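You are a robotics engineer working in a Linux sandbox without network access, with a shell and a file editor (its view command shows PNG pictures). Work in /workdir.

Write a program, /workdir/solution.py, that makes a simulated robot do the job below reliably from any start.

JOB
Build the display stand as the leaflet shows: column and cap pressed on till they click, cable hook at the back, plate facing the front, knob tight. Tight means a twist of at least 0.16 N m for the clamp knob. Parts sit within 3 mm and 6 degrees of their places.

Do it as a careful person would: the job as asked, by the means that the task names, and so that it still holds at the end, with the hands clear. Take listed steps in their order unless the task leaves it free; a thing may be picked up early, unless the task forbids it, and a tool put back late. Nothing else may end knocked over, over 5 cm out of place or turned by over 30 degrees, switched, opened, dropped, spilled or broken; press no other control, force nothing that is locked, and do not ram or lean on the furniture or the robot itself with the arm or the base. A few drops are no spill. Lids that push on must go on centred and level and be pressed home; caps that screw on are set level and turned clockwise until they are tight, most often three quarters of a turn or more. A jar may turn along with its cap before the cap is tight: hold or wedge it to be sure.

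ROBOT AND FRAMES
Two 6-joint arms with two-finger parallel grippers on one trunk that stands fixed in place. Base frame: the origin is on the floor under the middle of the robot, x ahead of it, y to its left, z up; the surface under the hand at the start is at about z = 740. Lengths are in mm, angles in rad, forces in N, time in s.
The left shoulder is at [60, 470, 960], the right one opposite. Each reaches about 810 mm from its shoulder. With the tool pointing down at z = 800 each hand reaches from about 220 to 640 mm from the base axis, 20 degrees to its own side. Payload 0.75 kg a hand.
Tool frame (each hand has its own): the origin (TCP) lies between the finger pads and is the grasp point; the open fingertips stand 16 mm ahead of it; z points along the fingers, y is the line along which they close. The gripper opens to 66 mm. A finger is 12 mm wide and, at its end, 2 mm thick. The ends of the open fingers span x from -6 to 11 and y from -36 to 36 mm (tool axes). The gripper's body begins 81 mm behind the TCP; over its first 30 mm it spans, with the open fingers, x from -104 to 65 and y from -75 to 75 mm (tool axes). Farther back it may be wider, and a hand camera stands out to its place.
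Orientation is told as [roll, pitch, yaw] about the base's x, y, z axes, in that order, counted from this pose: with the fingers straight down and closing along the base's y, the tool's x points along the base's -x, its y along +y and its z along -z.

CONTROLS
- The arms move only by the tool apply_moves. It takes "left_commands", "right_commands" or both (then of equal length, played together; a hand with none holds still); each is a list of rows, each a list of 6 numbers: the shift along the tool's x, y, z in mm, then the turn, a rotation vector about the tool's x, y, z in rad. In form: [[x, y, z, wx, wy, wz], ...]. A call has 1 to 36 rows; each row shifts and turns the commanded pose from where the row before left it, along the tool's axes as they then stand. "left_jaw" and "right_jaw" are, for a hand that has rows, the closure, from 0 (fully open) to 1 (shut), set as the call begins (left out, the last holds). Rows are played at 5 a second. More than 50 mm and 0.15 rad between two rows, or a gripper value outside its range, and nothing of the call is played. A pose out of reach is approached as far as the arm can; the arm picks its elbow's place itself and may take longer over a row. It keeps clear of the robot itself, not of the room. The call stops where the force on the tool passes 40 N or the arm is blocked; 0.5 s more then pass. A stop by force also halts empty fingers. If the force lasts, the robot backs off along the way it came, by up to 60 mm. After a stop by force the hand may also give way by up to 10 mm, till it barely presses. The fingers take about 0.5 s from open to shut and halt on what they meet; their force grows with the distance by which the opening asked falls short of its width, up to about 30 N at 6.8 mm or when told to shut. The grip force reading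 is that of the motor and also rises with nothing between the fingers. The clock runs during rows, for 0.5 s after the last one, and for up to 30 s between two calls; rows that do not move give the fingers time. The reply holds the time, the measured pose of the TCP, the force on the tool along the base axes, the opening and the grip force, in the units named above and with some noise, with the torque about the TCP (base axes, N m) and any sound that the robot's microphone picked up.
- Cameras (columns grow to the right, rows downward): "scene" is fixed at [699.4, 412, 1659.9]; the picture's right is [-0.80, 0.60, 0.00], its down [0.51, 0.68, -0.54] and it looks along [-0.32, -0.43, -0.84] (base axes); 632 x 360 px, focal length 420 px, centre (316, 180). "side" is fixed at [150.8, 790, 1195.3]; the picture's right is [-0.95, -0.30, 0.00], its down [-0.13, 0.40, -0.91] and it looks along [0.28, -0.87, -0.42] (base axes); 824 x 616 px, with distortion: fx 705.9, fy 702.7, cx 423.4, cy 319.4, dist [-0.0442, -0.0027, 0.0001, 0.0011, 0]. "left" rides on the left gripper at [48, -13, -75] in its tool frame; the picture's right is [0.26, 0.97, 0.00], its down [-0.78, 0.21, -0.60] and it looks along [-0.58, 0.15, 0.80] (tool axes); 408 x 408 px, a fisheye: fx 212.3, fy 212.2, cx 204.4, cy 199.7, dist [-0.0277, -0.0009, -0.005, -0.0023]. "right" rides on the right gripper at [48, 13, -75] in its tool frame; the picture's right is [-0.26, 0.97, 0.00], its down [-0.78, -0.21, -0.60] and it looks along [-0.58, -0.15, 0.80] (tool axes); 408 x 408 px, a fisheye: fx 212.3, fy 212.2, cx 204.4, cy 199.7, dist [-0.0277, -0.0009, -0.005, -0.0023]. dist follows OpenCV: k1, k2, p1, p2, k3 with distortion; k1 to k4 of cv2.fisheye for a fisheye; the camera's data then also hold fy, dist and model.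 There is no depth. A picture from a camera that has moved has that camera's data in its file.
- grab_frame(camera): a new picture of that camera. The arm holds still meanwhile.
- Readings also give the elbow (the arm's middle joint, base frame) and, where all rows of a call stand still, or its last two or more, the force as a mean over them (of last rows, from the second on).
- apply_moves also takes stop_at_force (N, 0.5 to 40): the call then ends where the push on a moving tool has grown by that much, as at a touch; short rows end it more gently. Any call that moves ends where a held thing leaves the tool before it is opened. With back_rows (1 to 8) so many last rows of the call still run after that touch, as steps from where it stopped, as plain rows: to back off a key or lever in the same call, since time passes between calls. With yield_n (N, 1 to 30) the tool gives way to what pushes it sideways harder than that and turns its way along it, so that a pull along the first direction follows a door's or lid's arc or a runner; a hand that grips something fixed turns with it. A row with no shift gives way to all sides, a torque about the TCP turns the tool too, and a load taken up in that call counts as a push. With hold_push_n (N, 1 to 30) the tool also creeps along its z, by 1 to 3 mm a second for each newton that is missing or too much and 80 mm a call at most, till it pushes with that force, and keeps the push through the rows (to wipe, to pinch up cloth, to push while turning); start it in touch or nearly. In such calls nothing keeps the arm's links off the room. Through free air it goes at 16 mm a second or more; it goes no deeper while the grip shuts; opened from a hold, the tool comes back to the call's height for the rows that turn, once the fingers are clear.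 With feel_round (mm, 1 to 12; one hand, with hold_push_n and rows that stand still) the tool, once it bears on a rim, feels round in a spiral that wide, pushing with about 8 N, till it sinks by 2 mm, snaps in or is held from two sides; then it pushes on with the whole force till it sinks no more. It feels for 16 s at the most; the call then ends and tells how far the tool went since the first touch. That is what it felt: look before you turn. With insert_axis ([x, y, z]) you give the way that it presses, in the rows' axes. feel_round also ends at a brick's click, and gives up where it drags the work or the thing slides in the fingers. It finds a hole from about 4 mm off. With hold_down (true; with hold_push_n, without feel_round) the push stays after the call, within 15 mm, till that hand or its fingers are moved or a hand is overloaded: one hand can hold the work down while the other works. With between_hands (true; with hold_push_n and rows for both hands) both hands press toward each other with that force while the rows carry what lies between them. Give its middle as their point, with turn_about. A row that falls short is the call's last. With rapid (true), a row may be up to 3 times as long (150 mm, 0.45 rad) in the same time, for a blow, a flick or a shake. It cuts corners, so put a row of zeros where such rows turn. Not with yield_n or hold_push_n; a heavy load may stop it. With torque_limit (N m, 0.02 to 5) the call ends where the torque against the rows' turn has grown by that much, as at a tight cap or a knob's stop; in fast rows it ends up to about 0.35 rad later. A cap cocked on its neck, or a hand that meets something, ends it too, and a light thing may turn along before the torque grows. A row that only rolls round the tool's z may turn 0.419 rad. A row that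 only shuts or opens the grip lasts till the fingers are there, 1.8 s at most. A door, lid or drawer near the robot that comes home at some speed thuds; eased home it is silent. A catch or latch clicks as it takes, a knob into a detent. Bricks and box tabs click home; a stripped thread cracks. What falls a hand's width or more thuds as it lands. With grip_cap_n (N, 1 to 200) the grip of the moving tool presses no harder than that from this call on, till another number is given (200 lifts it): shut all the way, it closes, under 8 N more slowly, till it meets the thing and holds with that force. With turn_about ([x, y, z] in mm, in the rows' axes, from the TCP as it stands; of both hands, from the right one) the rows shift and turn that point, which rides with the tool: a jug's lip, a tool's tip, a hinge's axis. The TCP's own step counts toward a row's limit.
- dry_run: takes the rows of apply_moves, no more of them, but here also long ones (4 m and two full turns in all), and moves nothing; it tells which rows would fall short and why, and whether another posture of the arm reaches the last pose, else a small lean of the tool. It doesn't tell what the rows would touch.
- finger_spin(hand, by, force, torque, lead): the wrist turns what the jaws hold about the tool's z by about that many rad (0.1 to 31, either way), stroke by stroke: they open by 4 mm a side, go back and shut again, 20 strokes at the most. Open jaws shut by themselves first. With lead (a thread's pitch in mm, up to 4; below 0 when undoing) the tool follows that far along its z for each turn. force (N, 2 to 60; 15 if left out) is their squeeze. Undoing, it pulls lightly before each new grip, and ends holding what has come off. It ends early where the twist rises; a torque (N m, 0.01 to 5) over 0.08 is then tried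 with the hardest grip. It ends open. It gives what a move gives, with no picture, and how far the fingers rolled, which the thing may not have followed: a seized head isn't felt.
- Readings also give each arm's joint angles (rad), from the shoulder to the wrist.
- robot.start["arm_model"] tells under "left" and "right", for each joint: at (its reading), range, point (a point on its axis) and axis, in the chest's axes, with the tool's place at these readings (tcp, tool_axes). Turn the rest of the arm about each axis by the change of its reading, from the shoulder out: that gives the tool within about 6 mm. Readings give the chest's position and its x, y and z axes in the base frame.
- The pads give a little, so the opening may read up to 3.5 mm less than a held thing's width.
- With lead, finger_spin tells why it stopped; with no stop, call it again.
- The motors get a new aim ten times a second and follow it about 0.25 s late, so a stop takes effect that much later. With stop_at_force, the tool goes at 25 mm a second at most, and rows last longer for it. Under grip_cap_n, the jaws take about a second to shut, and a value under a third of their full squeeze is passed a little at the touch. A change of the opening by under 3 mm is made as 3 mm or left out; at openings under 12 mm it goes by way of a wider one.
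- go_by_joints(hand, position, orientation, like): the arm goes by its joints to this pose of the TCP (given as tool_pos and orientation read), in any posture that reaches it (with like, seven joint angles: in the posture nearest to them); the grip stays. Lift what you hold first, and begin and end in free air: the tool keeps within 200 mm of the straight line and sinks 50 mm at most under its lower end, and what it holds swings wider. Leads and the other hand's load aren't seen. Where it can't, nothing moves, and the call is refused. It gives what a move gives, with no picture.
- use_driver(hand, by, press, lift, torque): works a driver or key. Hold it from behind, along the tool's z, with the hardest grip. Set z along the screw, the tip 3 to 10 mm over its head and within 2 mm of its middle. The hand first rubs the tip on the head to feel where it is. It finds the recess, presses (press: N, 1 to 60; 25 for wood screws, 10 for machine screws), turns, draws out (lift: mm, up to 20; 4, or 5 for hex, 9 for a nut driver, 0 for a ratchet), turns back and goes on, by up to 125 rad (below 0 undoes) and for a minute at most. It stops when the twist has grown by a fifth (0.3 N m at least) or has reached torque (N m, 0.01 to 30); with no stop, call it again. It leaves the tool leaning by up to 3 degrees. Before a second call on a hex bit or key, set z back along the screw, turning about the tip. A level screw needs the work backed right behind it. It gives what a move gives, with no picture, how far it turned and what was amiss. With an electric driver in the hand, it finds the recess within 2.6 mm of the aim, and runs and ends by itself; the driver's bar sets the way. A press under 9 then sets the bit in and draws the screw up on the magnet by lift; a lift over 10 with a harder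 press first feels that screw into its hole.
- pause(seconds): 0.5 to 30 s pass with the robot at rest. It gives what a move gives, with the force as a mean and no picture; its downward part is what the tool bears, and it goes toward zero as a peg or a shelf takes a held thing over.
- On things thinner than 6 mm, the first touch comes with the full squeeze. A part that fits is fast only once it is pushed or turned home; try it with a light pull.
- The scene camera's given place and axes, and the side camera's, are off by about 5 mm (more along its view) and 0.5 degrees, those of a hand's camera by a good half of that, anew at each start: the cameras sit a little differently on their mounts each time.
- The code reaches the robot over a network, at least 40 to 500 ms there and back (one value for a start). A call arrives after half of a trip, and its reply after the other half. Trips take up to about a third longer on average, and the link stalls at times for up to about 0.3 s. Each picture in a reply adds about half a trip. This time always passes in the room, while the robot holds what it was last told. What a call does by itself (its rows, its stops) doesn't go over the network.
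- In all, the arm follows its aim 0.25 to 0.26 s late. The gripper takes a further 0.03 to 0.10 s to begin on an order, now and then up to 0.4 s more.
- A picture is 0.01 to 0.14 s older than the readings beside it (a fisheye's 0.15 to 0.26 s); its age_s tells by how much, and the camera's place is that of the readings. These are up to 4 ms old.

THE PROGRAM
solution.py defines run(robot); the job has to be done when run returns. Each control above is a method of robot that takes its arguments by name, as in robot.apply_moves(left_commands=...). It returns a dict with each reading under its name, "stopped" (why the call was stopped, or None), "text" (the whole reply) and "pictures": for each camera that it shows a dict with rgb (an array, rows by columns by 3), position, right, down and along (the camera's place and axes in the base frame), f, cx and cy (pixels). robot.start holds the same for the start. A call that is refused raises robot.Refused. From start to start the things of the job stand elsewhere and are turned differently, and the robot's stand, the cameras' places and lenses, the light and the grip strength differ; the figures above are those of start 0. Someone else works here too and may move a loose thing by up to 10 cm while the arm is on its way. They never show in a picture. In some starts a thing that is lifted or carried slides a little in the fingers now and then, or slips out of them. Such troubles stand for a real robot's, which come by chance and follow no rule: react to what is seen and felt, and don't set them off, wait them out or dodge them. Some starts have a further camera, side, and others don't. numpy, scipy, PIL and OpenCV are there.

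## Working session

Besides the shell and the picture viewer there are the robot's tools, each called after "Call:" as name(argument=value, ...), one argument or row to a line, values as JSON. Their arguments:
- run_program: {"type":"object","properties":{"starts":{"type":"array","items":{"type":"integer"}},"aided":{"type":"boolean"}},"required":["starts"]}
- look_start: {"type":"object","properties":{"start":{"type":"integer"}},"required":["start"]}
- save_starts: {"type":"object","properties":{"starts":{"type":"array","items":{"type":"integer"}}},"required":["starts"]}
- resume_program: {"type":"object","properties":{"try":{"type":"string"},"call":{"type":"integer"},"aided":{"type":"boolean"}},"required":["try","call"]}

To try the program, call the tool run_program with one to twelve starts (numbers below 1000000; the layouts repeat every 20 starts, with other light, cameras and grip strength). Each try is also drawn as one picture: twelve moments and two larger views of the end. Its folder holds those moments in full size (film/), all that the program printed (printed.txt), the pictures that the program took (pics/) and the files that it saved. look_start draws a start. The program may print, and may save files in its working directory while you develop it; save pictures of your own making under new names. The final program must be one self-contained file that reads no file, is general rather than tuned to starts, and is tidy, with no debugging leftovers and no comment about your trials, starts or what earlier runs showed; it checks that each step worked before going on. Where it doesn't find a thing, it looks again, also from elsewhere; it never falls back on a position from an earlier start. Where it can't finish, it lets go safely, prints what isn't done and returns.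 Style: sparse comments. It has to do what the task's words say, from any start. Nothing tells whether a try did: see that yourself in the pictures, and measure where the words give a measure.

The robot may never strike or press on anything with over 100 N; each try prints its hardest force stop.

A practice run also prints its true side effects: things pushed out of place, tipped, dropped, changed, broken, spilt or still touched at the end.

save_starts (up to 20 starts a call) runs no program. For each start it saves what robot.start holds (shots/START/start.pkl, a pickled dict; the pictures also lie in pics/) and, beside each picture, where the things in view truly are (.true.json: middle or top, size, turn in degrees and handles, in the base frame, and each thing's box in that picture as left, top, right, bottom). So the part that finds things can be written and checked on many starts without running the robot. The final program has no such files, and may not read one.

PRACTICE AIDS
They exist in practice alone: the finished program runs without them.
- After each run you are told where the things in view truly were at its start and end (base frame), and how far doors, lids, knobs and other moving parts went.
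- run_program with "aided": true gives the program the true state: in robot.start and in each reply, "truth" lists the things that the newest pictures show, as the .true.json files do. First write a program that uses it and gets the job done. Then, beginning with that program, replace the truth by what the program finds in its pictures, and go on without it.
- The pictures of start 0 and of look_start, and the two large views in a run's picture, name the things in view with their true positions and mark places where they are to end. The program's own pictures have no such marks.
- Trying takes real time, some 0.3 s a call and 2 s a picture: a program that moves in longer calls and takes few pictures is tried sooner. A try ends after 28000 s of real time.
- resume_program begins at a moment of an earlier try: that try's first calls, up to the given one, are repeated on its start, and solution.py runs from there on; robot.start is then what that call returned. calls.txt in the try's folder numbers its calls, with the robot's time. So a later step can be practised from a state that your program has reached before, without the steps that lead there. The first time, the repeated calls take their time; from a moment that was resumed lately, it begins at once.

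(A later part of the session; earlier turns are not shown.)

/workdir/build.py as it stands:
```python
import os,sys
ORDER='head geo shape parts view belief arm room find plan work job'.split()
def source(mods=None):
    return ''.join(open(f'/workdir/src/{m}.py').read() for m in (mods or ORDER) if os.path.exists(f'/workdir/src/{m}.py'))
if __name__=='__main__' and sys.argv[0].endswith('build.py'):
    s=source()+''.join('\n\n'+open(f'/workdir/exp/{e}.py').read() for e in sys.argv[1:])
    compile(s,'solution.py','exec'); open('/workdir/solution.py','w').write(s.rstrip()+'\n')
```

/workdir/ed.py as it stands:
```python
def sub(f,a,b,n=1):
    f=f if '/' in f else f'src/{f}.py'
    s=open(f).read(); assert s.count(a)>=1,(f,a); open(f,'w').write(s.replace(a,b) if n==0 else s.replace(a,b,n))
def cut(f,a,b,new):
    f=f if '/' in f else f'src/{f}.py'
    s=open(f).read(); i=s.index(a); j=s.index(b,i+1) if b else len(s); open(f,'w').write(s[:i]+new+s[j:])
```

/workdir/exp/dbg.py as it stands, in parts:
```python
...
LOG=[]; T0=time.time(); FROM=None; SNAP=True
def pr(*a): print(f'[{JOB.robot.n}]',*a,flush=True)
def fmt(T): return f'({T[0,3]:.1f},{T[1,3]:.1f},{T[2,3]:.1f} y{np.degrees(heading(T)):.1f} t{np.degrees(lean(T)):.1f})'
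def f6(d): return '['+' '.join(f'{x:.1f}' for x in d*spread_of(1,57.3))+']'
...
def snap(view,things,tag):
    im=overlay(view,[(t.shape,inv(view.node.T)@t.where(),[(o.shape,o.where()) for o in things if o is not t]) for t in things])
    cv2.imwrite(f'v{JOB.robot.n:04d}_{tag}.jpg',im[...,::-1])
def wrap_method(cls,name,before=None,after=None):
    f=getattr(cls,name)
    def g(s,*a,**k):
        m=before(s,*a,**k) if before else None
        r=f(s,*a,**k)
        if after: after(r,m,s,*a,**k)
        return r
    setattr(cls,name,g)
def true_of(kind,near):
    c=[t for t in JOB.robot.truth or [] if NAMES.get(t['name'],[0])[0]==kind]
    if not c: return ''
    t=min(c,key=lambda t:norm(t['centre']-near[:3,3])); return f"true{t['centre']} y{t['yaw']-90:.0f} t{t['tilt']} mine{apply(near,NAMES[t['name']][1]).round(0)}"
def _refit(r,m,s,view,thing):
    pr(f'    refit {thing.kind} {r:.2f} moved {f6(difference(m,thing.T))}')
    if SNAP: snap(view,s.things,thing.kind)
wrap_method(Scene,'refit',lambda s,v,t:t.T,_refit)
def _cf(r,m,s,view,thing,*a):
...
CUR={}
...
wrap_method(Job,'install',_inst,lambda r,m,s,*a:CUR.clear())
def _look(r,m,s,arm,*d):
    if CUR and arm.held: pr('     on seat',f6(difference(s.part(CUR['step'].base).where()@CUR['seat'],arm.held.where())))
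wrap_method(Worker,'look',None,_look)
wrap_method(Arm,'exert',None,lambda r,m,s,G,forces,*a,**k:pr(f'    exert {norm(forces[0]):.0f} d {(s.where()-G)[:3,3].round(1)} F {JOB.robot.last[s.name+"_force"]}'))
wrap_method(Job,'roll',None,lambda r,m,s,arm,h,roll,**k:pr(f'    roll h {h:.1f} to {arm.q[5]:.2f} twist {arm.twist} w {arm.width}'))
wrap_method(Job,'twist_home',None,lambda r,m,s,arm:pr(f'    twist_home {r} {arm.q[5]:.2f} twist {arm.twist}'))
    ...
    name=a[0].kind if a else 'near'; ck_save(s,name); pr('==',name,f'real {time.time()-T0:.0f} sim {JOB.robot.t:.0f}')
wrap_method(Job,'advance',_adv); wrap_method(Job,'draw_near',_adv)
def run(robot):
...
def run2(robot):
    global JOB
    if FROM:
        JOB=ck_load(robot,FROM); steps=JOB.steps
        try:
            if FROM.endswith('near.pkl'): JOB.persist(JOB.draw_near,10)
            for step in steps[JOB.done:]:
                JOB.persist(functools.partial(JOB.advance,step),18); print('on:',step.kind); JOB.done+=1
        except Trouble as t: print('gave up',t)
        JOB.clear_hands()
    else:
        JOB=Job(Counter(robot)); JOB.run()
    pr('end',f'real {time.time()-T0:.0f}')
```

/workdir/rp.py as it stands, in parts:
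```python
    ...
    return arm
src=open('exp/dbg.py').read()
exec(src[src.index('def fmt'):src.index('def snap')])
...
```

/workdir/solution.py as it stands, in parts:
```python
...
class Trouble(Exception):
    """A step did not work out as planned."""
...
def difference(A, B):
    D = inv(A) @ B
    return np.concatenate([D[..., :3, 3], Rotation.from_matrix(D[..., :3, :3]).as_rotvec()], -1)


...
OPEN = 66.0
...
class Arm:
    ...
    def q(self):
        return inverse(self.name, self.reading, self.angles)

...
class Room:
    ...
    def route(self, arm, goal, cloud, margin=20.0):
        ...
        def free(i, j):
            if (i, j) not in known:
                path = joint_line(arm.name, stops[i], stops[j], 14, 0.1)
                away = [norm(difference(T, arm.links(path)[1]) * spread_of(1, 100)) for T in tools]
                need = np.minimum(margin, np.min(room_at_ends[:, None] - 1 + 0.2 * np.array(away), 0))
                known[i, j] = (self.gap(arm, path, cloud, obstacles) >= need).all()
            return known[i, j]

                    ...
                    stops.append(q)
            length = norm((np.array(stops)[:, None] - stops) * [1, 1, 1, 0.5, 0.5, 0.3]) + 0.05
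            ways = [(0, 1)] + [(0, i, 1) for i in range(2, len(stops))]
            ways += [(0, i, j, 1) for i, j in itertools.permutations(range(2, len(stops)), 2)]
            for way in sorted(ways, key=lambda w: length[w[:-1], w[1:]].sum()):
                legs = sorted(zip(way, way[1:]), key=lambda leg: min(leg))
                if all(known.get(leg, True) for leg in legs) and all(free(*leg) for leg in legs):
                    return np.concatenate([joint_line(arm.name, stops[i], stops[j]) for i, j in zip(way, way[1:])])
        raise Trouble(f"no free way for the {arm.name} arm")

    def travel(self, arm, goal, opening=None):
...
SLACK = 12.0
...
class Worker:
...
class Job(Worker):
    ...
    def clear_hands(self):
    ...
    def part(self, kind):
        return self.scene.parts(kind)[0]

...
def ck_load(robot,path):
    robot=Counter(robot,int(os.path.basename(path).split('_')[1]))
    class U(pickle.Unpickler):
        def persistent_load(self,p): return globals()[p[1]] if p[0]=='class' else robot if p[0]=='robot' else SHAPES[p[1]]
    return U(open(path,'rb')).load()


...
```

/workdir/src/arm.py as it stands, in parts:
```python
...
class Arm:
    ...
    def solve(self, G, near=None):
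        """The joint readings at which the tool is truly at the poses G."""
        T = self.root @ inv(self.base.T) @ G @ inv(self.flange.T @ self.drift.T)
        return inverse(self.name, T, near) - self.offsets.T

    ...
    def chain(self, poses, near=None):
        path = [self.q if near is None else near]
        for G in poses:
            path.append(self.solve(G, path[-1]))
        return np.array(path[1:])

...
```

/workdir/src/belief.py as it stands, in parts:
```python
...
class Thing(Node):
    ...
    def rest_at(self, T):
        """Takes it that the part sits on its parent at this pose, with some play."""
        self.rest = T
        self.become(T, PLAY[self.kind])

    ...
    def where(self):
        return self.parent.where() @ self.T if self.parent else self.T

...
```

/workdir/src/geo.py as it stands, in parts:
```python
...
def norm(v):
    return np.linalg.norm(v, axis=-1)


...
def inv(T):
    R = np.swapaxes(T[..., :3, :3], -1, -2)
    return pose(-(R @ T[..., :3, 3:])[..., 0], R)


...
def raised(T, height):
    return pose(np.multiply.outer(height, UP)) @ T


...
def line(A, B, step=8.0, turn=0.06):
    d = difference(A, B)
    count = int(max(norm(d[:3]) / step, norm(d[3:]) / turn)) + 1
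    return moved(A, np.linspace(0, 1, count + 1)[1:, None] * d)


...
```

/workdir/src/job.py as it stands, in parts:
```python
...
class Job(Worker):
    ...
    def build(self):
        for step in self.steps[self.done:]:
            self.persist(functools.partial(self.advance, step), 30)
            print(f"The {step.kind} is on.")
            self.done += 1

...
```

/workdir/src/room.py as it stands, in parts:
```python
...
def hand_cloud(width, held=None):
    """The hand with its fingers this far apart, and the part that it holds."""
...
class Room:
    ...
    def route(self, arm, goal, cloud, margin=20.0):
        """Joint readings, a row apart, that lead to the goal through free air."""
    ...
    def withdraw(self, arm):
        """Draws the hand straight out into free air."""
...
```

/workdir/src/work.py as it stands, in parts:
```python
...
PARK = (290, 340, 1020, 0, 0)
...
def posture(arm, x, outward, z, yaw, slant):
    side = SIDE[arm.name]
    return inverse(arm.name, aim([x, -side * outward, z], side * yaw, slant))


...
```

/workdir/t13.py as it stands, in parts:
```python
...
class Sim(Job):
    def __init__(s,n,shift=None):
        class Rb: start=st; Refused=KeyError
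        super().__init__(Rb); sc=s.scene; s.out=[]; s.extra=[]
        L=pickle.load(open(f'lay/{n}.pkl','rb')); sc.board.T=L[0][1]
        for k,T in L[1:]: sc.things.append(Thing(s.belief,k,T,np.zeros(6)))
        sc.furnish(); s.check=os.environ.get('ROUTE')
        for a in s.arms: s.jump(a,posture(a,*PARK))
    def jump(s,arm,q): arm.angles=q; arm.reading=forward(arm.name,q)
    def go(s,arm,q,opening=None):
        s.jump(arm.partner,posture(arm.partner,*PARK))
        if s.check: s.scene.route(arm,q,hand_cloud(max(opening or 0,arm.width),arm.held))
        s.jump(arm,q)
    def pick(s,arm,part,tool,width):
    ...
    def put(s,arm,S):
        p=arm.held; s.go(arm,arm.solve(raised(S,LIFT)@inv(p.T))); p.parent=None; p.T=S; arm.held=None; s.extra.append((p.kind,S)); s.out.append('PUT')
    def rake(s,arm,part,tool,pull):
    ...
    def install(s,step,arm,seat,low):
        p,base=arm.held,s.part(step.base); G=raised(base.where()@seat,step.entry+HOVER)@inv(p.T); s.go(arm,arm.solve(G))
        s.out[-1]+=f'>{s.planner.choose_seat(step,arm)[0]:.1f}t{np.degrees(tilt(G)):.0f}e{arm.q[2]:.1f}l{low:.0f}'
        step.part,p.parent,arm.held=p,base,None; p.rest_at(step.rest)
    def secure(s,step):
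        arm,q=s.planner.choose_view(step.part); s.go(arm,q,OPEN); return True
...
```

```bash
cd /workdir && cat src/belief.py src/find.py
```

```text
# Estimation: one Kalman filter over the arms' errors, the cameras and the things

STATES = 6 * 56
# How far from its expected place an edge is sought in each round of a fit, in pixels; at 0, hints are followed.
FINE, WIDE, HINTED = (2.5, 2, 1.5, 1.2, 1, 1), (6, 5, 4, 3, 2, 1.5, 1, 1), (0, 0, 3, 2.5, 2, 1.5, 1, 1)


def spread_of(shift, turn):
    return np.r_[np.broadcast_to(shift, 3), np.broadcast_to(turn, 3)]


PLAY = dict.fromkeys(TURNS, spread_of(0.6, 0.02))
PLAY.update(column=spread_of(0.2, 0.004), arm=spread_of(0.5, 0.016), plate=spread_of(0.7, 0.035))


class Guess:
    """A pose, and how it changes with the filter's state."""

    def __init__(self, T, J=np.zeros((6, STATES))):
        self.T, self.J = T, J

    def __matmul__(self, other):
        other = other if isinstance(other, Guess) else Guess(other)
        return Guess(self.T @ other.T, adjoint(inv(other.T)) @ self.J + other.J)

    def inverse(self):
        return Guess(inv(self.T), -adjoint(self.T) @ self.J)


class Node:
    """A pose that is known only roughly."""

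    def __init__(self, belief, guess, sigma):
        self.belief = belief
        self.index = min(set(range(STATES // 6)) - set(belief.nodes))
        self.slot = slice(6 * self.index, 6 * self.index + 6)
        belief.nodes[self.index] = self
        self.become(guess, sigma)

    def become(self, guess, sigma):
        guess = guess if isinstance(guess, Guess) else Guess(guess)
        P, k = self.belief.P, self.slot
        cross = guess.J @ P
        own = cross @ guess.J.T + np.diag(np.square(sigma))
        P[k], P[:, k] = cross, cross.T
        P[k, k] = own
        self.T = guess.T.copy()

    def loosen(self, sigma, pivot=pose()):
        self.become(self.guess() @ pivot, sigma)
        self.become(self.guess() @ inv(pivot), np.zeros(6))

    def fade(self, rest, sigma, keep):
        """Lets the estimate slip back toward a pose round which it scatters by sigma."""
        faded = Guess(moved(rest, keep * difference(rest, self.T)), keep * self.guess().J)
        self.become(faded, sigma * np.sqrt(1 - keep ** 2))

    def guess(self):
        J = np.zeros((6, STATES))
        J[:, self.slot] = np.eye(6)
        return Guess(self.T, J)

    def nudge(self, d):
        self.T = moved(self.T, d)

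    def forget(self):
        self.become(self.T, np.zeros(6))
        del self.belief.nodes[self.index]


class Offsets(Node):
    """Six joint offsets, kept where other nodes keep their pose."""

    def nudge(self, d):
        self.T = self.T + d


class Thing(Node):
    """A part, with its pose counted from its parent: the room (None), a hand or another part."""

    def __init__(self, belief, kind, guess, sigma, parent=None):
        super().__init__(belief, guess, sigma)
        self.kind, self.shape, self.parent = kind, SHAPES[kind], parent
        self.rest = None

    def rest_at(self, T):
        """Takes it that the part sits on its parent at this pose, with some play."""
        self.rest = T
        self.become(T, PLAY[self.kind])

    def place(self):
        return self.parent.place() @ self.guess() if self.parent else self.guess()

    def where(self):
        return self.parent.where() @ self.T if self.parent else self.T

    def root(self):
        return self.parent.root() if isinstance(self.parent, Thing) else self

    def hand_to(self, parent, sigma):
        place = self.place()
        self.become(parent.place().inverse() @ place if parent else place, sigma)
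        self.parent = parent


class Sight:
    """The edges of a shape in one view."""

    def __init__(self, view, shape, place, others=None):
        self.view, self.shape, self.place, self.others = view, shape, place, others
        self.score = self.count = self.support = 0.0
        self.hint = None

    def guess(self):
        return self.view.node.guess().inverse() @ self.place()

    def floor(self, X):
        eye = inv(X)[:3, 3]
        N = np.diag([0.0] * 3 + [0.004 ** 2] * 3)
        N[:3, :3] = (0.1 + 0.0008 * norm(eye)) ** 2 * np.eye(3) + 0.003 ** 2 * np.outer(eye, eye)
        return N

    def search(self, uv, n, spread):
        return self.view.search(uv, n, spread)

    def measure(self, X, spread, fresh):
        if not spread:
            H = np.diag(spread_of(1, 1e4)) * (self.hint is not None)
            return H, H @ difference(X, X if self.hint is None else self.hint)
        if fresh:
            others = self.others and [(thing.shape, thing.where()) for thing in self.others]
            self.found = self.view.edges(self.shape, X, others)
        p, t, m, w, contour = self.found
        uv, n, J = self.view.linearise(X, p, t, m)
        offset, strength = self.search(uv, n, spread)
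        self.count = w.sum()
        self.support = np.sum(w * strength * np.exp(-0.5 * (offset / 0.8) ** 2))
        self.score = self.support / (self.count + 3)
        weight = w * strength ** 2 / (1 + (offset / (0.6 * spread)) ** 2) ** 2 / spread ** 2
        J = np.c_[J, contour]
        H, b = J.T @ (J * weight[:, None]), J.T @ (weight * offset)
        # The last column lets blur thicken or thin the whole outline a little.
        gain = H[:6, 6] / (H[6, 6] + 1 / 0.25 ** 2)
        return H[:6, :6] - np.outer(gain, H[6, :6]), b[:6] - gain * b[6]


class Tie:
    """The knowledge that a pose equals a given one, within sigma along each of its axes."""

    def __init__(self, guess, T, sigma):
        self.guess, self.T, self.H = guess, T, np.diag(1 / np.square(sigma))

    def floor(self, X):
        return np.zeros((6, 6))

    def measure(self, X, spread, fresh):
        return self.H, self.H @ difference(X, self.T)


def diagonal(blocks):
    M = np.zeros((6 * len(blocks),) * 2)
    for i, B in enumerate(blocks):
        M[6 * i:6 * i + 6, 6 * i:6 * i + 6] = B
    return M


class Belief:
    def __init__(self):
        self.P = np.zeros((STATES, STATES))
        self.nodes = {}

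    def save(self):
        return self.P.copy(), [(node, node.T) for node in self.nodes.values()]

    def restore(self, saved):
        self.P = saved[0].copy()
        for node, T in saved[1]:
            node.T = T

    def covariance(self, guess):
        return guess.J @ self.P @ guess.J.T

    def sigma(self, guess):
        return np.sqrt(np.diag(self.covariance(guess)))

    def update(self, clues, spreads=FINE):
        """Moves the estimates till they agree with the clues: sights and ties."""
        if not clues:
            return
        before = [(node, node.T) for node in self.nodes.values()]
        shift, slack = np.zeros(STATES), np.zeros(6 * len(clues))
        for index, spread in enumerate(spreads):
            guesses = [clue.guess() for clue in clues]
            J = np.concatenate([g.J for g in guesses])
            N = diagonal([clue.floor(g.T) for clue, g in zip(clues, guesses)])
            found = [clue.measure(moved(g.T, own), spread, index % 2 == 0)
                     for clue, g, own in zip(clues, guesses, slack.reshape(-1, 6))]
            H, b = diagonal([f[0] for f in found]), np.concatenate([f[1] for f in found])
            gain = self.P @ J.T
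            K = np.linalg.inv(np.eye(len(b)) + H @ (J @ gain + N))
            pull = K @ (H @ (J @ shift + slack) + b)
            shift, slack = gain @ pull, N @ pull
            for node, T in before:
                node.T = T
                node.nudge(shift[node.slot])
        P = self.P - gain @ K @ H @ gain.T
        self.P = (P + P.T) / 2

    def absorb(self, sights, spreads=FINE, least=0.33):
        """Updates by those sights that fit well, and returns them."""
        saved = self.save()
        while sights:
            self.update(sights, spreads)
            good = [s for s in sights if s.score >= least]
            if all(s in good or s.count < 8 for s in sights):
                return good
            self.restore(saved)
            sights = good
        return []


# Finding things by their colours and outlines

TINT = {"board": "light", "foot": "dark", "boot": "dark", "cap": "dark", "arm": "dark", "spacer": "grey",
        "column": "pale", "clip": "red", "knob": "red", "plate": "blue", "washer": "gold"}
BAND = 12.0
ON_PEG = {"plate": pose([0, 0, 38.7], ry(0.055)), "washer": pose(8 * UP)}
LYING_LOOSE = spread_of([5, 5, 4], [0.1, 0.1, 0.08])
# How far a part may shift unnoticed
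ON_GROUND, IN_HAND = spread_of([3, 3, 2], [0.02, 0.02, 0.06]), spread_of([2.5, 0.3, 2.5], [0.015, 0.06, 0.015])
PEGS = {"plate": block(-5, 5, -5, 5, 0, 60), "washer": block(-5, 5, -5, 5, 0, 8)}
WALL = block(-700, 700, 570, 700, -10, 700)
CELL = 3.0
MERIT = np.array([0.6, 0.2, 0.2])
RANDOM = np.random.default_rng(0)


def soft(x):
    return 0.5 + 0.5 * np.tanh(x / 2)


def tint_maps(image):
    """How far each pixel has each tint, judged against the green mat."""
    r, g, b = np.moveaxis(cv2.GaussianBlur(image, (0, 0), 0.8) + 4, -1, 0)
    ratios = np.log(np.stack([r / g, b / g, (r + g + b) / 3], -1))
    mat = ratios[(ratios[..., 0] < -0.16) & (ratios[..., 1] < -0.08) & (ratios[..., 2] > 4)]
    warm, cold, bright = np.moveaxis(ratios - (np.median(mat, 0) if len(mat) > 1500 else [-0.28, -0.22, 4.75]), -1, 0)
    maps = {"green": soft((0.17 - warm) / 0.04) * soft((0.15 - cold) / 0.04),
            "red": soft((warm - 0.68) / 0.06) * soft((cold + 0.35) / 0.06),
            "blue": soft((cold - 0.2) / 0.03) * soft((cold - warm + 0.1) / 0.04),
            "gold": soft((-0.16 - cold) / 0.04) * soft((warm - 0.18) / 0.03) * soft((0.75 - warm) / 0.06)}
    plain = np.clip(1 - sum(maps.values()), 0, 1)
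    for name, share in (("dark", -bright), ("grey", 0.3 - bright), ("pale", bright + 0.3), ("light", bright - 0.1)):
        maps[name] = plain * soft(share / 0.09)
    maps["grey"] += maps["green"] * soft((-0.25 - bright) / 0.07)
    return maps


def edge_field(image):
    """The strength of the edges from 0 to 1, as a vector at twice the angle of their normals."""
    smooth = cv2.GaussianBlur(image, (0, 0), 0.7)
    gy, gx = np.gradient(smooth, axis=(0, 1))
    field = cv2.GaussianBlur(np.stack([(gx * gx - gy * gy).mean(-1), 2 * (gx * gy).mean(-1)], -1), (0, 0), 0.7)
    return field / (norm(field) + (2.5 + 0.06 * smooth.mean(-1)) ** 2)[..., None]


class Scan:
    """A view prepared for searching, with the gripper and the given things blanked out."""

    def __init__(self, view, known=()):
        self.view = view
        height, width = view.rgb.shape[:2]
        uv = np.stack(np.meshgrid(np.arange(1.5, width, 4), np.arange(1.5, height, 4)), -1)
        hidden = view.hidden(900 * view.rays(uv.reshape(-1, 2)), [(t.shape, t.where()) for t in known])
        hidden = cv2.resize(hidden.reshape(uv.shape[:2]).astype(np.float32), (width, height))
        self.clear = (hidden < 0.15).astype(np.float32)
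        self.tints, self.field = tint_maps(view.image), edge_field(view.image) * self.clear[..., None]
        self.ready = {}

    def maps(self, kind):
        if kind not in self.ready:
            own = self.tints[TINT[kind]]
            other = {"board": self.tints["green"], "column": self.tints["dark"], "spacer": 1 - self.tints["dark"]}.get(kind, 1 - own)
            colours = [np.where(self.clear, own, 0.5), np.where(self.clear, other, 0.6)]
            self.ready[kind] = np.dstack([self.field, *colours]).astype(np.float32)
        return self.ready[kind]

    def at(self, points, image):
        """The image's values at points of the room, and how well these are seen."""
        P = apply(inv(self.view.node.T), points)
        uv = self.view.project(P)
        weight = self.view.sample(uv, self.clear) * self.view.inside(uv) * np.minimum(350 / norm(P), 1.2) ** 2
        return self.view.sample(uv, image), weight

    def sees(self, kind, T):
        weight = self.at(apply(T, SPOTS[kind]), self.clear)[1]
        return weight.mean() * np.mean(weight > 0)


class Look:
    """How a kind of thing looks in one scan at about the pose T: its edges, and spots in and around it."""

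    def __init__(self, scan, kind, T):
        self.view, self.maps = scan.view, scan.maps(kind)
        X = inv(self.view.node.T) @ T
        shape, eye = SHAPES[kind], inv(X)[:3, 3]
        p, t, m, weight, contour = shape.outline(eye, max(1, len(shape.axis) // 220))
        n = self.view.linearise(X, p, t, m)[1]
        self.normals = np.c_[n[:, 0] ** 2 - n[:, 1] ** 2, 2 * n[:, 0] * n[:, 1]] * (weight / weight.sum())[:, None]
        inside = SPOTS[kind][~shape.blocked(SPOTS[kind] + 1.5 * unit(eye - SPOTS[kind]), eye)]
        around = (p + 3 * norm(eye - p)[:, None] / self.view.f[0] * m)[contour]
        around = around[~shape.blocked(around + 700 * unit(around - eye), eye)]
        if kind == "column":
            inside, around = inside[inside[:, 2] > BAND + 2], inside[inside[:, 2] < BAND - 1]
        if kind == "board":
            out, depth = unit(m * [1, 1, 0]), np.resize([4, 8, 14, 22], (len(p), 1))
            inside, around = p - depth * out, p + 0.8 * depth * out
        self.points = np.c_[np.r_[p, inside, around], np.ones(len(p) + len(inside) + len(around))].T.astype(np.float32)
        self.ends = len(p), len(p) + len(inside)

    def rate(self, T):
        """For each of the poses T, how well the edges, the colours inside and those around agree, from 0 to 1."""
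        P = (inv(self.view.node.T) @ T)[:, :3].astype(np.float32) @ self.points
        edges, inside, around = np.split(self.view.sample(self.view.project(P.swapaxes(1, 2)), self.maps), self.ends, 1)
        colours = [part.sum(1) / max(part.shape[1], 1) for part in (inside[..., 2], around[..., 3])]
        along = edges[..., 0] * self.normals[:, 0] + edges[..., 1] * self.normals[:, 1]
        return np.stack([along.clip(0, None).sum(1), *colours], -1)


class Pattern:
    """The looks of a kind of thing in those scans that show it best."""

    def __init__(self, scans, kind, T, most=4):
        weights = np.array([scan.sees(kind, T) + 1e-6 for scan in scans])
        chosen = np.argsort(-weights)[:most]
        self.looks, self.weights = [Look(scans[i], kind, T) for i in chosen], weights[chosen]

    def rate(self, T):
        return np.average([look.rate(T) for look in self.looks], 0, self.weights)

    def improve(self, guess, count=400, rounds=12):
        """Draws ever closer samples round a pose, given with its covariance. Returns the best pose and its merit."""
        T, spread = guess
        mean, stiffness = np.zeros(6), np.linalg.inv(spread)
        for _ in range(rounds):
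            d = mean + RANDOM.normal(size=(count, 6)) @ np.linalg.cholesky(spread).T
            merit = self.rate(moved(T, d)) @ MERIT - 0.002 * dot(d @ stiffness, d)
            order = np.argsort(-merit)[:count // 14]
            mean, spread = d[order].mean(0), 0.75 * np.cov(d[order].T) + 0.25 * spread
        return moved(T, d[order[0]]), merit[order[0]]


def surface_spots(kind):
    points = SHAPES[kind].skin(4 if kind != "board" else 100)
    points = RANDOM.permutation(points[np.abs(SHAPES[kind].distance(points)) < 0.3])
    return np.r_[points[:110], points[points[:, 2] < BAND][:40 * (kind == "column")]]


SPOTS = {kind: surface_spots(kind) for kind in SHAPES}


def scout(sight, kind, scan, tries=1):
    """Gives a sight the pose that a wide search finds as its hint."""
    guess, camera = sight.guess(), sight.view.node
    covariance = 2 * camera.belief.covariance(guess) + np.diag(spread_of(0.3, 0.003) ** 2)
    pattern = Pattern([scan], kind, camera.T @ guess.T)
    found = [pattern.improve((camera.T @ guess.T, covariance)) for _ in range(tries)]
    sight.hint = inv(camera.T) @ max(found, key=lambda f: f[1])[0]


def swung(scan, part):
    """The likeliest pose in the hand of a part that may have swung round between the pads."""
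    hand, found = part.parent.where(), []
    A = adjoint(inv(part.T) @ pose(PAD))
    covariance = A @ np.diag(spread_of([4, 0.3, 4], [0.02, 0.08, 0.02]) ** 2) @ A.T
    for T in hand @ pose(PAD, ry(np.arange(-1.2, 1.21, 0.2))) @ pose(-PAD) @ part.T:
        found.append(Pattern([scan], part.kind, T).improve((T, covariance), 100, 4))
    return inv(hand) @ max(found, key=lambda f: f[1])[0]


def loose(T, point, sigma):
    """The pose T, with the covariance of shifts along the room's axes and turns about a point of the thing."""
    A = adjoint(inv(T) @ pose(apply(T, point)))
    return T, A @ np.diag(np.square(sigma)) @ A.T


class Border(Sight):
    """A sight of the board that, while it seeks far and wide, heeds only steps from cream to green."""

    def __init__(self, scan, board, others):
        super().__init__(scan.view, board.shape, board.place, others)
        self.contrast = (scan.tints["green"] - scan.tints["light"]).astype(np.float32)

    def search(self, uv, n, spread):
        if spread < 3:
            return super().search(uv, n, spread)
        s = np.arange(-2.5 * spread - 2, 2.5 * spread + 2.1)
        side = self.view.sample(uv[:, None] + s[:, None] * n[:, None], self.contrast)
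        step, s = ((side[:, 4:] - side[:, :-4]).clip(0, 2) / 2) ** 2, s[2:-2]
        k = (step * np.exp(-0.5 * (s / (1.5 * spread)) ** 2)).argmax(1)
        return s[k], step[np.arange(len(k)), k]


def mean_at(image, points, R):
    """For each cell of a plan view, the mean of its values at the points, turned by R round that cell."""
    cells = np.round((points @ R.T)[:, :2] / CELL).astype(int)
    half = np.abs(cells).max()
    kernel = np.zeros((2 * half + 1,) * 2, np.float32)
    np.add.at(kernel, tuple((cells + half).T), 1 / len(cells))
    return cv2.filter2D(image.astype(np.float32), -1, kernel)


def wedge(x, half_width):
    s = Shape()
    s.solid([[x - back, y, z] for y in (-half_width, half_width) for back, z in ((0, -8), (175, 262), (330, 262), (330, -8))])
    return s.done()


def usual_rests(kind):
    return [ON_PEG[kind]] if kind in ON_PEG else RESTS[kind][:1 + (kind == "column")]


def all_rests(kind):
    return usual_rests(kind)[:kind in ON_PEG] + RESTS[kind][:1 if kind == "foot" else None]


class Scene(Room):
    """What is known of the things on the table."""

    def __init__(self, belief):
        super().__init__()
        self.belief = belief
        self.board = Thing(belief, "board", pose([470, -60, BOARD_TOP], rz(np.pi)), spread_of([70, 70, 0.3], [0.001, 0.001, 0.06]))
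        self.things.append(self.board)

    def furnish(self):
        """Marks the leaflets behind the board and the wall beside it as things to keep clear of."""
        self.fixtures += [(shape, self.board.T) for shape in (wedge(-168, 285), wedge(-330, 700), WALL)]

    def parts(self, kind):
        return [t for t in self.things if t.kind == kind]

    def sight(self, view, thing):
        return Sight(view, thing.shape, thing.place, [t for t in self.things if t is not thing])

    def lose(self, thing):
        self.things.remove(thing)
        thing.forget()

    def ground(self, p):
        height = np.full(p.shape[:-1], TABLE)
        for thing, top in [(self.board, BOARD_TOP)] + [(foot, BOARD_TOP + FOOT_TOP) for foot in self.parts("foot")]:
            height[thing.shape.distance(apply(inv(thing.T), lift(p[..., :2], top - 4))) < 0] = top
        return height

    def level(self, thing):
        """Where a part seems to lie flat on level ground, takes that for certain."""
        points = apply(thing.T, SKINS[thing.kind])
        under = np.full(1, BOARD_TOP) if thing.kind == "foot" else self.ground(points)
        for rest in RESTS[thing.kind]:
            turn = Rotation.align_vectors([UP], [thing.T[:3, :3] @ rest[2, :3]])[0]
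            middle = apply(thing.T, MIDDLES[thing.kind])
            flat = pose(lift(middle[:2], under[0] + apply(rest, MIDDLES[thing.kind])[2]), turn.as_matrix()) @ pose(-middle) @ thing.T
            if np.ptp(under) == 0 and turn.magnitude() < 0.07 and norm(flat[:3, 3] - thing.T[:3, 3]) < 4:
                upright = pose(MIDDLES[thing.kind], rest[:3, :3].T)
                sigma = spread_of([99, 99, 0.3], [0.003, 0.003, 9])
                self.belief.update([Tie(lambda: thing.guess() @ upright, flat @ upright, sigma)], (1, 1))
                return

    def on_table(self, p):
        x, y, _ = np.moveaxis(apply(inv(self.board.T), p), -1, 0)
        return (-290 < x) & (x < 190) & (abs(y) < 560) & ((x > -160) | (abs(y) > 230))

    def anchor(self, view):
        """Ties a view to the board, however far off its camera is read."""
        scan = Scan(view)
        sight = Border(scan, self.board, self.things[1:])
        spreads = (20, 18, 16, 12, 10, 8, 6, 4, 3, 2, 1.5, 1, 1)
        if self.belief.sigma(sight.guess())[:3].max() > 25:
            scout(sight, "board", scan, 3)
            spreads = (0, 0) + spreads
        return bool(self.belief.absorb([sight], spreads, 0.6))

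    def refit(self, view, thing):
        """Fits a thing that may have shifted, with all that is on it. Returns the share of its edges that are seen."""
        before, scan, own = self.belief.save(), Scan(view), self.sight(view, thing)
        own.measure(own.guess().T, 1, True)
        best, expected = (0.0, 0.0, before), own.count
        for scale in (0.25, 1, 3):
            self.belief.restore(before)
            if thing.parent and scale > 1:
                thing.T, scale = swung(scan, thing), 1
            sigma, pivot = (IN_HAND, PAD) if thing.parent else (ON_GROUND, apply(thing.T, MIDDLES[thing.kind]))
            thing.loosen(scale * sigma * spread_of(1, min(1, 100 / thing.shape.reach)), inv(thing.T) @ pose(pivot))
            own = self.sight(view, thing)
            sights = [own] + [self.sight(view, t) for t in self.things if t is not thing and t.root() is thing]
            if scale >= 1:
                scout(own, thing.kind, scan)
            good = self.belief.absorb(sights, HINTED if scale >= 1 else FINE)
            own.score *= min(1, own.count / (0.6 * expected + 1))
            merit = sum(s.support - 0.2 * s.count for s in good)
            if merit > 1.1 * best[0]:
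                best = merit, max(s.score for s in good), self.belief.save()
            if scale >= 1 and best[1] > 0.55:
                break
        self.belief.restore(best[2])
        if best[1] and not thing.parent:
            self.level(thing)
        return best[1]

    def choose_fit(self, view, thing, poses):
        """Rests a thing at that one of the poses which the view bears out best. Returns the share of edges seen."""
        sight, first, merits = self.sight(view, thing), thing.rest, []
        for thing.T in poses:
            sight.measure(sight.guess().T, 1.5, True)
            merits.append(sight.support - 0.3 * sight.count)
        thing.rest_at(poses[np.argmax(merits)])
        if self.belief.absorb([sight], least=0.36):
            thing.rest = thing.T
            return sight.score
        thing.rest_at(first)
        return 0.0

    def plan_view(self, scans, tint, height):
        """A grid this high over the ground, and the edges and the tint that the scans agree on there."""
        grid = np.stack(np.meshgrid(np.arange(-310, 211, CELL), np.arange(-580, 581, CELL), indexing="ij"), -1)
        points = apply(self.board.T, lift(grid, 0))
        points[..., 2] = ndimage.gaussian_filter(self.ground(points), 15 / CELL) + height
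        seen = [scan.at(points, np.dstack([norm(scan.field), scan.tints[tint]])) for scan in scans]
        total = sum(weight for _, weight in seen)[..., None] + 0.5
        edges, own = np.moveaxis(sum(value * weight[..., None] for value, weight in seen) / total, -1, 0)
        return points, edges - ndimage.gaussian_filter(edges, 7 / CELL), own

    def guesses(self, scans, kind, rest, count):
        """Rough poses in which a kind of part may be lying in a given way."""
        shape, eye = SHAPES[kind], apply(inv(rest), 3000 * UP)
        p, _, m, _, contour = shape.outline(eye)
        rim, around = apply(rest, p), apply(rest, (p + 7 * m)[contour])
        hull = planes_of(apply(rest, shape.points)[:, :2])
        around = around[(around[:, :2] @ hull[:, :2].T + hull[:, 2]).max(1) > 0]
        top = apply(rest, SKINS[kind][~shape.blocked(SKINS[kind] + unit(eye), eye)])
        height = np.percentile(rim[:, 2], 70)
        rim = rim[np.abs(rim[:, 2] - height) < 12]
        across = (rim - rim.mean(0))[:, :2] @ np.linalg.eigh(np.cov(rim[:, :2].T))[1][:, 0]
        tint, weight = TINT[kind], 0.2 if kind == "column" else 0.4
        if kind == "column" and height > 100:
            tint, top = "dark", 0.6 * top
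        points, edges, own = self.plan_view(scans, tint, height)
        period = 2 * np.pi / (TURNS[kind] if abs(rest[2, 2]) > 0.99 else 1)
        turns = rz(np.linspace(0, period, int(period * norm(rim[:, :2]).max() / 6) + 1, endpoint=False))
        merit = np.array([np.minimum(mean_at(edges, rim[across > 0], R), mean_at(edges, rim[across <= 0], R))
                          + weight * (mean_at(own, top, R) - (1 + (tint == "gold")) * mean_at(own, around, R))
                          for R in turns]) * self.on_table(points)
        window = 1 + int(len(turns) / period / 2), 9, 9
        peaks = np.argwhere((merit > 0.04) & (merit == ndimage.maximum_filter(merit, window, mode="wrap")))
        return [pose(points[i, j] - height * UP, self.board.T[:3, :3] @ turns[k]) @ rest
                for k, i, j in peaks[np.argsort(-merit[tuple(peaks.T)])][:count]]

    def polish(self, scans, kind, T, share, rounds):
        sigma = share * LYING_LOOSE * spread_of(1, min(1, 60 / SHAPES[kind].reach))
        return Pattern(scans, kind, T).improve(loose(T, MIDDLES[kind], sigma), 140, rounds)

    def add(self, kind, T, views):
        """Adds a part near the pose T and fits it to the views. Returns it, and the share of its edges that they show."""
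        thing = Thing(self.belief, kind, pose(apply(T, MIDDLES[kind])), spread_of(3, 0.08))
        thing.become(thing.guess() @ (inv(thing.T) @ T), np.zeros(6))
        sights = [self.sight(view, thing) for view in views]
        self.belief.update(sights)
        self.things.append(thing)
        return thing, sum(s.support for s in sights) / (sum(s.count for s in sights) + 15)

    def overlaps(self, kind, T):
        return any((t.shape.distance(apply(inv(t.where()) @ T, SPOTS[kind])) < -1).mean() > 0.04
                   or norm(apply(T, MIDDLES[kind]) - apply(t.where(), MIDDLES[t.kind])) < 20 for t in self.things[1:])

    def find(self, kinds, views, rests, on_foot=False):
        """Adds one part of each of the listed kinds that the views show. Returns the kinds still missing."""
        scans = [Scan(view, [t for t in self.things[1:] if not (on_foot and t.kind == "foot")]) for view in views]
        candidates = []
        for kind in dict.fromkeys(kinds):
            count = kinds.count(kind)
            rough = [self.polish(scans, kind, T, 0.6, 1) for rest in rests(kind) for T in self.guesses(scans, kind, rest, 5 + count)]
            for T, _ in sorted(rough, key=lambda r: -r[1])[:1 + count]:
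                candidates.append((kind, *self.polish(scans, kind, self.polish(scans, kind, T, 1, 4)[0], 0.4, 4)))
        missing = list(kinds)
        for kind, T, merit in sorted(candidates, key=lambda c: -c[2]):
            if kind in missing and merit > 0.47 and not self.overlaps(kind, T):
                saved = self.belief.save()
                thing, share = self.add(kind, T, views)
                if merit + share > 1.0:
                    missing.remove(kind)
                    self.level(thing)
                    if kind in PEGS and abs(thing.T[2, 3] - BOARD_TOP - ON_PEG[kind][2, 3]) < 5:
                        self.fixtures.append((PEGS[kind], pose(lift(thing.T[:2, 3], BOARD_TOP))))
                else:
                    self.lose(thing)
                    self.belief.restore(saved)
        return missing
```

```bash
cd /workdir && python3 - <<'E'
s=open('t13.py').read()
s=s.replace("""        step.part,p.parent,arm.held=p,base,None; p.rest_at(step.rest)
""","""        s.jump(arm,arm.solve(raised(base.where()@seat,low)@inv(p.T),arm.q))
        step.part,p.parent,arm.held=p,base,None; p.rest_at(step.rest); s.let_go(arm)
    def let_go(s,arm):
        arm.held=None; arm.width=min(arm.width+SLACK+2,OPEN); s.scene.withdraw(arm)
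""")
s=s.replace("p.parent=None; p.T=S; arm.held=None;","s.jump(arm,arm.solve(S@inv(p.T),arm.q)); p.parent=None; p.T=S; s.let_go(arm);")
s=s.replace("        for a in s.arms: s.jump(a,posture(a,*PARK))","""        for a in s.arms:
            s.jump(a,posture(a,*PARK)); a.straight=lambda G,*x,a=a,**k: s.jump(a,a.chain(line(a.where(),G))[-1])""")
s=s.replace("""        s.jump(arm.partner,posture(arm.partner,*PARK))
        if s.check: s.scene.route(arm,q,hand_cloud(max(opening or 0,arm.width),arm.held))
        s.jump(arm,q)""","""        for a,g,o in ((arm.partner,posture(arm.partner,*PARK),None),(arm,q,opening)):
            if s.check and norm(a.q-g)>0.1:
                try: s.scene.route(a,g,hand_cloud(max(o or 0,a.width),a.held))
                except Trouble:
                    s.fail=(a,a.q,g,o,a.width)
                    if s.check=='stop': raise KeyboardInterrupt
                    raise
            s.jump(a,g)
        if opening is not None: arm.width=opening""")
open('t13.py','w').write(s)
E
(ROUTE=1 timeout 500 python3 t13.py 13 8 10 17 > o1.txt 2>&1 &) ; ROUTE=1 timeout 500 python3 t13.py 19 3 7 14 > o2.txt 2>&1; sleep 20; cat o1.txt o2.txt
```

```text
13 DRAG:r80dir-124t0 colu:lt38e1.3>0.2t38e0.8l0 boot:lt37e0.8>0.5t38e0.7l78 clip:lt0e1.0 PUT clip:rt38e1.0>0.4t38e1.8l59 spac:lt24e0.9>0.4t38e0.7l36 spac:lt38e1.6>0.4t38e0.7l0 arm:rt0e1.7>0.0t0e0.8l6 wash:rt6e0.9>0.0t6e0.9l0 plat:rt18e1.0 PUT plat:rt37e1.1>0.0t6e0.8l0 cap:lt38e1.7>0.3t38e0.7l0 knob:rt0e1.3>0.8t1e0.5l0 (33s)
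8 DRAG:r60dir-2t15 colu:lt45e1.8>0.3t45e1.1l0 boot:lt37e1.5>0.5t38e0.9l78 clip:lt45e1.9>0.8t45e0.7l77 spac:lt37e2.0>0.2t38e0.8l36 spac:lt38e1.9>0.2t38e0.8l0 arm:rt31e1.9>0.3t30e1.2l0 wash:rt1e1.4>0.0t1e0.9l6 plat:rt3e1.3>0.0t1e0.8l0 cap:rt37e0.8>0.2t38e1.2l0 knob:rt0e1.8>0.0t1e0.9l0 (30s)
10 DRAG:r70dir-32t15 colu:lt38e1.4>0.2t38e0.8l0 boot:lt45e1.4>0.5t45e0.9l78 clip:lt0e0.9 PUT clip:rt38e0.9>0.3t38e1.2l59 spac:lt45e1.8>0.3t45e0.9l30 spac:lt45e1.6>0.3t45e0.9l0 arm:rt15e1.7>0.3t15e0.9l0 wash:rt5e1.3>0.0t1e0.8l0 plat:rt11e1.3>0.0t9e1.0l0 cap:rt30e0.8>0.1t30e1.1l0 knob:rt5e1.6>0.0t1e0.8l0 (38s)
17 DRAG:r50dir-76t8 colu:lt37e0.8>0.6t52e1.3l0 boot:lt37e1.0>0.4t38e0.8l78 clip:rt28e1.0>0.3t30e1.0l59 spac:lt38e1.9>0.2t38e0.8l36 spac:lt37e2.1>0.2t38e0.8l0 arm:rt7e2.4>0.1t8e0.7l0 wash:rt2e1.5>0.0t1e0.9l6 plat:rt3e1.4>0.1t1e0.9l0 cap:rt22e0.9>0.1t22e1.1l0 knob:rt5e1.8>0.0t1e0.9l0 (30s)
19 DRAG:r90dir-23t22 colu:lt45e1.3>0.3t45e0.8l0 RAKE:lt40e0.7 [-55.  23.   0.] boot:lt45e0.9>0.6t45e0.7l78 clip:lt22e0.9 PUT clip:rt38e0.8>0.3t38e1.3l59 spac:lt45e1.0>0.5t45e0.6l30 spac:lt48e1.1>0.5t52e0.9l0 arm:rt15e1.8>0.0t15e0.9l0 wash:rt4e0.9>0.0t1e0.8l0 plat:rt11e1.0>0.0t9e1.0l0 cap:rt37e0.7>0.2t38e1.3l0 knob:rt8e1.4>0.0t1e0.9l0 (37s)
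3 colu:lt38e1.5>0.4t52e1.1l0 boot:lt45e1.0>0.5t45e0.7l78 clip:lt45e1.8>0.7t45e0.8l77 spac:lt34e2.0>0.4t45e0.7l30 spac:lt45e1.5>0.4t45e0.7l0 arm:rt8e2.3>0.0t8e0.9l12 wash:rt11e1.6>0.0t7e0.9l18 plat:rt4e1.1>0.1t6e0.7l0 cap:rt30e0.9>0.2t30e1.5l0 knob:rt0e1.8>1.0t1e0.5l0 (25s)
7 DRAG:r70dir-56t8 colu:lt45e1.3>0.2t45e0.8l0 boot:lt45e0.8>0.9t45e0.6l78 clip:lt0e0.8 PUT clip:rt38e0.9>0.3t38e1.3l59 spac:lt30e1.0>0.9t45e0.6l30 spac:lt39e1.8>0.9t45e0.6l0 arm:rt15e1.9>0.4t15e1.0l0 wash:rt15e1.4>0.0t9e1.1l0 plat:rt3e1.1>0.0t1e0.9l0 cap:rt22e1.2>0.1t22e0.9l0 knob:rt0e1.6>0.0t1e0.9l0 (37s)
14 clip:rt14e1.0 PUT DRAG:r80dir-63t45 DRAG:l100dir23t38 colu:lt24e0.7 PUT colu:rt30e1.4>0.1t30e0.9l0 boot:lt22e0.9 PUT boot:rt38e1.6>0.5t38e1.1l78 clip:rt0e1.5 PUT clip:rt38e1.8>0.3t38e1.1l59 spac:lt52e1.4>0.5t52e0.8l18 spac:lt53e1.2>0.4t52e0.8l0 arm:rt15e1.9>0.3t15e0.7l0 wash:rt11e1.0>0.0t9e0.9l0 plat:rt18e1.0>0.0t16e1.1l0 cap:lt52e1.6>0.4t52e0.9l0 knob:rt0e1.3>1.5t1e0.6l0 (61s)
```

```bash
cd /workdir && python3 - <<'E'
from ed import *
sub('room','''need = np.minimum(margin, np.min(room_at_ends[:, None] - 1 + 0.2 * np.array(away), 0))''','''need = np.minimum(margin, np.min(room_at_ends[:, None] - 1 + margin / 100 * np.array(away), 0))''')
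sub('room','''        raise Trouble(f"no free way for the {arm.name} arm")
''','''        if margin > 10:
            return self.route(arm, goal, cloud, margin / 2)
        raise Trouble(f"no free way for the {arm.name} arm")
''')
s=open('exp/dbg.py').read()
s=s.replace("""    if SNAP: snap(view,s.things,thing.kind)
""","""    CUR['tag']=thing.kind
""")
s=s.replace("""def _look(r,m,s,arm,*d):
    if CUR and arm.held: pr('     on seat',f6(difference(s.part(CUR['step'].base).where()@CUR['seat'],arm.held.where())))
wrap_method(Worker,'look',None,_look)""","""_look0=Worker.look
def _look(s,arm,*d):
    try: return _look0(s,arm,*d)
    finally:
        snap(s.views[-1],s.scene.things,d[0].kind if d else 'x')
        if 'step' in CUR and arm.held: pr('     on seat',f6(difference(s.part(CUR['step'].base).where()@CUR['seat'],arm.held.where())))
Worker.look=_look""")
s=s.replace("""wrap_method(Job,'roll',None,lambda r,m,s,arm,h,roll,**k:pr(f'    roll h {h:.1f} to {arm.q[5]:.2f} twist {arm.twist} w {arm.width}'))""",
"""wrap_method(Arm,'roll',None,lambda r,m,arm,a,st,**k:pr(f'    roll {a:.2f} to {arm.q[5]:.2f} twist {arm.twist} w {arm.width} {r}'))
wrap_method(Arm,'learn',None,lambda r,m,arm,short,side:pr(f'        learn {arm.name[0]} short {(1e3*short).round()} side {side.round(1)} bias {(1e3*arm.bias).round()} lag {(1e3*arm.lag).round()}'))
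wrap_method(Arm,'grip',None,lambda r,m,arm,o:pr(f'    grip {o:.0f} -> {arm.width}'))
wrap_method(Arm,'feel_for_hole',lambda arm:pr('    feel'))
wrap_method(Worker,'rake',lambda s,arm,part,tool,pull:pr('  rake',pull),lambda r,m,s,arm,part,*a:pr('  raked',fmt(part.T),true_of(part.kind,part.T)))
wrap_method(Worker,'find_again',lambda s,t:pr('  find_again',t.kind))
wrap_method(Job,'push_home',lambda s,t:pr('  push_home',t.kind))
wrap_method(Job,'press_with_tips',lambda s,t:pr('  press_with_tips',t.kind))
wrap_method(Job,'seek',lambda s,t:pr('  seek',t.kind))
wrap_method(Room,'withdraw',lambda s,a:pr('    withdraw',a.name))
def _anch(r,m,s,view): pr('    anchor',r)
wrap_method(Scene,'anchor',None,_anch)
def _surv(r,m,s):
    for t in s.scene.things: pr('   ',t.kind,fmt(t.T),true_of(t.kind,t.T))
wrap_method(Job,'survey',None,_surv)""")
s=s.replace("MOST=4","MOST=9")
s=s.replace("""wrap_method(Job,'advance',_adv); wrap_method(Job,'draw_near',_adv)""","""wrap_method(Job,'advance',_adv)""")
i=s.index("        JOB=ck_load"); j=s.index("    else:\n        JOB=Job")
s=s[:i]+"""        JOB=ck_load(robot,FROM)
        try: JOB.build()
        except Defeat as t: print('gave up',t)
        JOB.clear_hands()
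"""+s[j:]
s=s.replace("CUR={}\n","").replace("LOG=[];","CUR={}; LOG=[];")
open('exp/dbg.py','w').write(s)
E
python3 build.py util ck dbg && grep -n "CUR" exp/dbg.py | cut -c1-150; python3 -c "
import solution" && echo ok; cat src/view.py; ls runs | tail -12
```

```text
2:CUR={}; LOG=[]; T0=time.time(); FROM=None; SNAP=True
32:    CUR['tag']=thing.kind
48:def _inst(s,step,arm,seat,low): CUR.update(step=step,seat=seat); pr(f'  install {step.kind} {arm.name} low {low:.0f} entry {step.entry:.0f} tilt {n
49:wrap_method(Job,'install',_inst,lambda r,m,s,*a:CUR.clear())
55:        if 'step' in CUR and arm.held: pr('     on seat',f6(difference(s.part(CUR['step'].base).where()@CUR['seat'],arm.held.where())))
ok
# Pictures

LENS_CIRCLE = 1.055


class View:
    """One picture of a hand's fisheye camera; its node is the camera's pose in the room."""

    def __init__(self, picture, node, mount, width):
        self.rgb = np.ascontiguousarray(picture["rgb"])
        self.image = self.rgb.astype(np.float32)
        self.f = np.array([picture["f"], picture["fy"]])
        self.c = np.array([picture["cx"], picture["cy"]])
        self.dist = [float(k) for k in picture["dist"]]
        self.node, self.mount, self.width = node, mount, width
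        self.screens = []

    def project(self, P):
        x, y, z = np.moveaxis(P, -1, 0)
        r = np.sqrt(x * x + y * y + 1e-12)
        t = np.arctan2(r, z)
        scale = t * self.stretch(t) / r
        return np.stack([v * scale * f + c for v, f, c in zip((x, y), self.f.tolist(), self.c.tolist())], -1)

    def stretch(self, angle):
        k, t2 = self.dist, np.minimum(angle, 1.3) ** 2
        return 1 + t2 * (k[0] + t2 * (k[1] + t2 * (k[2] + t2 * k[3])))

    def rays(self, uv):
        xy = (np.asarray(uv, float) - self.c) / self.f
        t = rd = norm(xy) + 1e-9
        for _ in range(6):
            t = rd / self.stretch(t)
        return np.concatenate([xy * (np.sin(t) / rd)[..., None], np.cos(t)[..., None]], -1)

    def inside(self, uv, border=4):
        framed = ((uv > border) & (uv < np.array(self.rgb.shape[1::-1]) - 1 - border)).all(-1)
        return framed & (norm(uv - self.c) < LENS_CIRCLE * self.f[0] - border)

    def sample(self, uv, image):
        flat = uv.reshape(-1, 2).astype(np.float32)
        count = len(flat)
        flat = np.concatenate([flat, np.zeros((1024 - count % 1024, 2), np.float32)])
        out = cv2.remap(image, flat.reshape(-1, 1024, 2), None, cv2.INTER_LINEAR, borderMode=cv2.BORDER_REPLICATE)
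        return out.reshape((len(flat),) + image.shape[2:])[:count].reshape(uv.shape[:-1] + image.shape[2:])

    def behind_hand(self, P, margin=1.2):
        """Which points, given in the camera's frame, the gripper hides."""
        Q, eye = apply(self.mount, P), self.mount[:3, 3]
        hidden = unit(Q - eye)[:, 2] < 0.07
        for s in (1, -1):
            flip, shift = np.array([1, s, 1]), np.array([0, self.width / 2, 0])
            hidden |= FINGER.blocked(Q * flip - shift, eye * flip - shift, margin)
        return hidden

    def hidden(self, P, others):
        """Which points, given in the camera's frame, are out of view."""
        hidden = ~self.inside(self.project(P))
        hidden[~hidden] = self.behind_hand(P[~hidden])
        for shape, T in self.screens + list(others):
            X = inv(T) @ self.node.T
            Q, eye = apply(X, P), X[:3, 3]
            share = np.clip((Q - eye) @ (shape.centre - eye) / (dot(Q - eye, Q - eye) + 1e-9), 0, 1)
            near = ~hidden & (norm(eye + share[:, None] * (Q - eye) - shape.centre) < shape.reach)
            if near.any():
                hidden[near] = shape.blocked(Q[near], eye)
        return hidden

    def edges(self, shape, X, others=(), spacing=3.0):
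        """The visible edge points of a shape whose pose in the camera's frame is X."""
        eye = inv(X)[:3, 3]
        near = max(norm(eye - shape.centre) - 0.5 * shape.reach, 60)
        found = shape.outline(eye, max(1, int(round(spacing * near / self.f[0] / shape.step))))
        P = apply(X, found[0] + 0.5 * found[2])
        keep = self.inside(self.project(P)) if others is None else ~self.hidden(P, others)
        return [column[keep] for column in found]

    def linearise(self, X, p, t, m):
        """Pixel places, outward pixel normals, and the pixels gained along these by small moves of the shape."""
        pc = apply(X, p)
        uv = self.project(pc)
        J = np.stack([(self.project(pc + 0.01 * e) - uv) / 0.01 for e in X[:3, :3].T], -1)
        d = unit(np.einsum("nij,nj->ni", J, t))
        n = np.c_[d[:, 1], -d[:, 0]]
        n *= np.where(dot(n, np.einsum("nij,nj->ni", J, m)) < 0, -1, 1)[:, None]
        g = np.einsum("ni,nij->nj", n, J)
        return uv, n, np.c_[g, np.cross(p, g)]

    def search(self, uv, n, spread):
        """The offset of the likeliest picture edge near each point, and its strength from 0 to 1."""
        reach = np.ceil(2.2 * spread + 0.5) + 1
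        s = np.arange(-reach, reach + 0.01, 0.5)
        sideways = np.array([-1.5, -0.5, 0.5, 1.5])[:, None] * np.c_[-n[:, 1], n[:, 0]][:, None, None]
        colour = self.sample(uv[:, None, None] + s[:, None, None] * n[:, None, None] + sideways, self.image).mean(2)
        step = norm(colour[:, 3:] - colour[:, :-3]) / np.sqrt(3)
        level = (colour[:, 3:] + colour[:, :-3]).mean(-1) / 2
        strength = (step ** 2 / (step ** 2 + (3.0 + 0.08 * level) ** 2))[:, 1:-1]
        s = ((s[3:] + s[:-3]) / 2)[1:-1]
        a, b, c = step[:, :-2], step[:, 1:-1], step[:, 2:]
        merit = np.where((b >= a) & (b > c), strength * b ** 0.3, 0) * np.exp(-0.5 * (s / (1.3 * spread)) ** 2)
        k = np.arange(len(uv)), merit.argmax(1)
        offset = s[k[1]] + 0.25 * np.clip((a[k] - c[k]) / np.minimum(a[k] - 2 * b[k] + c[k], -1e-6), -1, 1)
        return offset, strength[k] * (merit[k] > 0)


020_start35
020_start36
020_start37
020_start38
020_start39
021_start0
022_start0
023_start0
024_start0
024_start16
024_start2
024_start9
```

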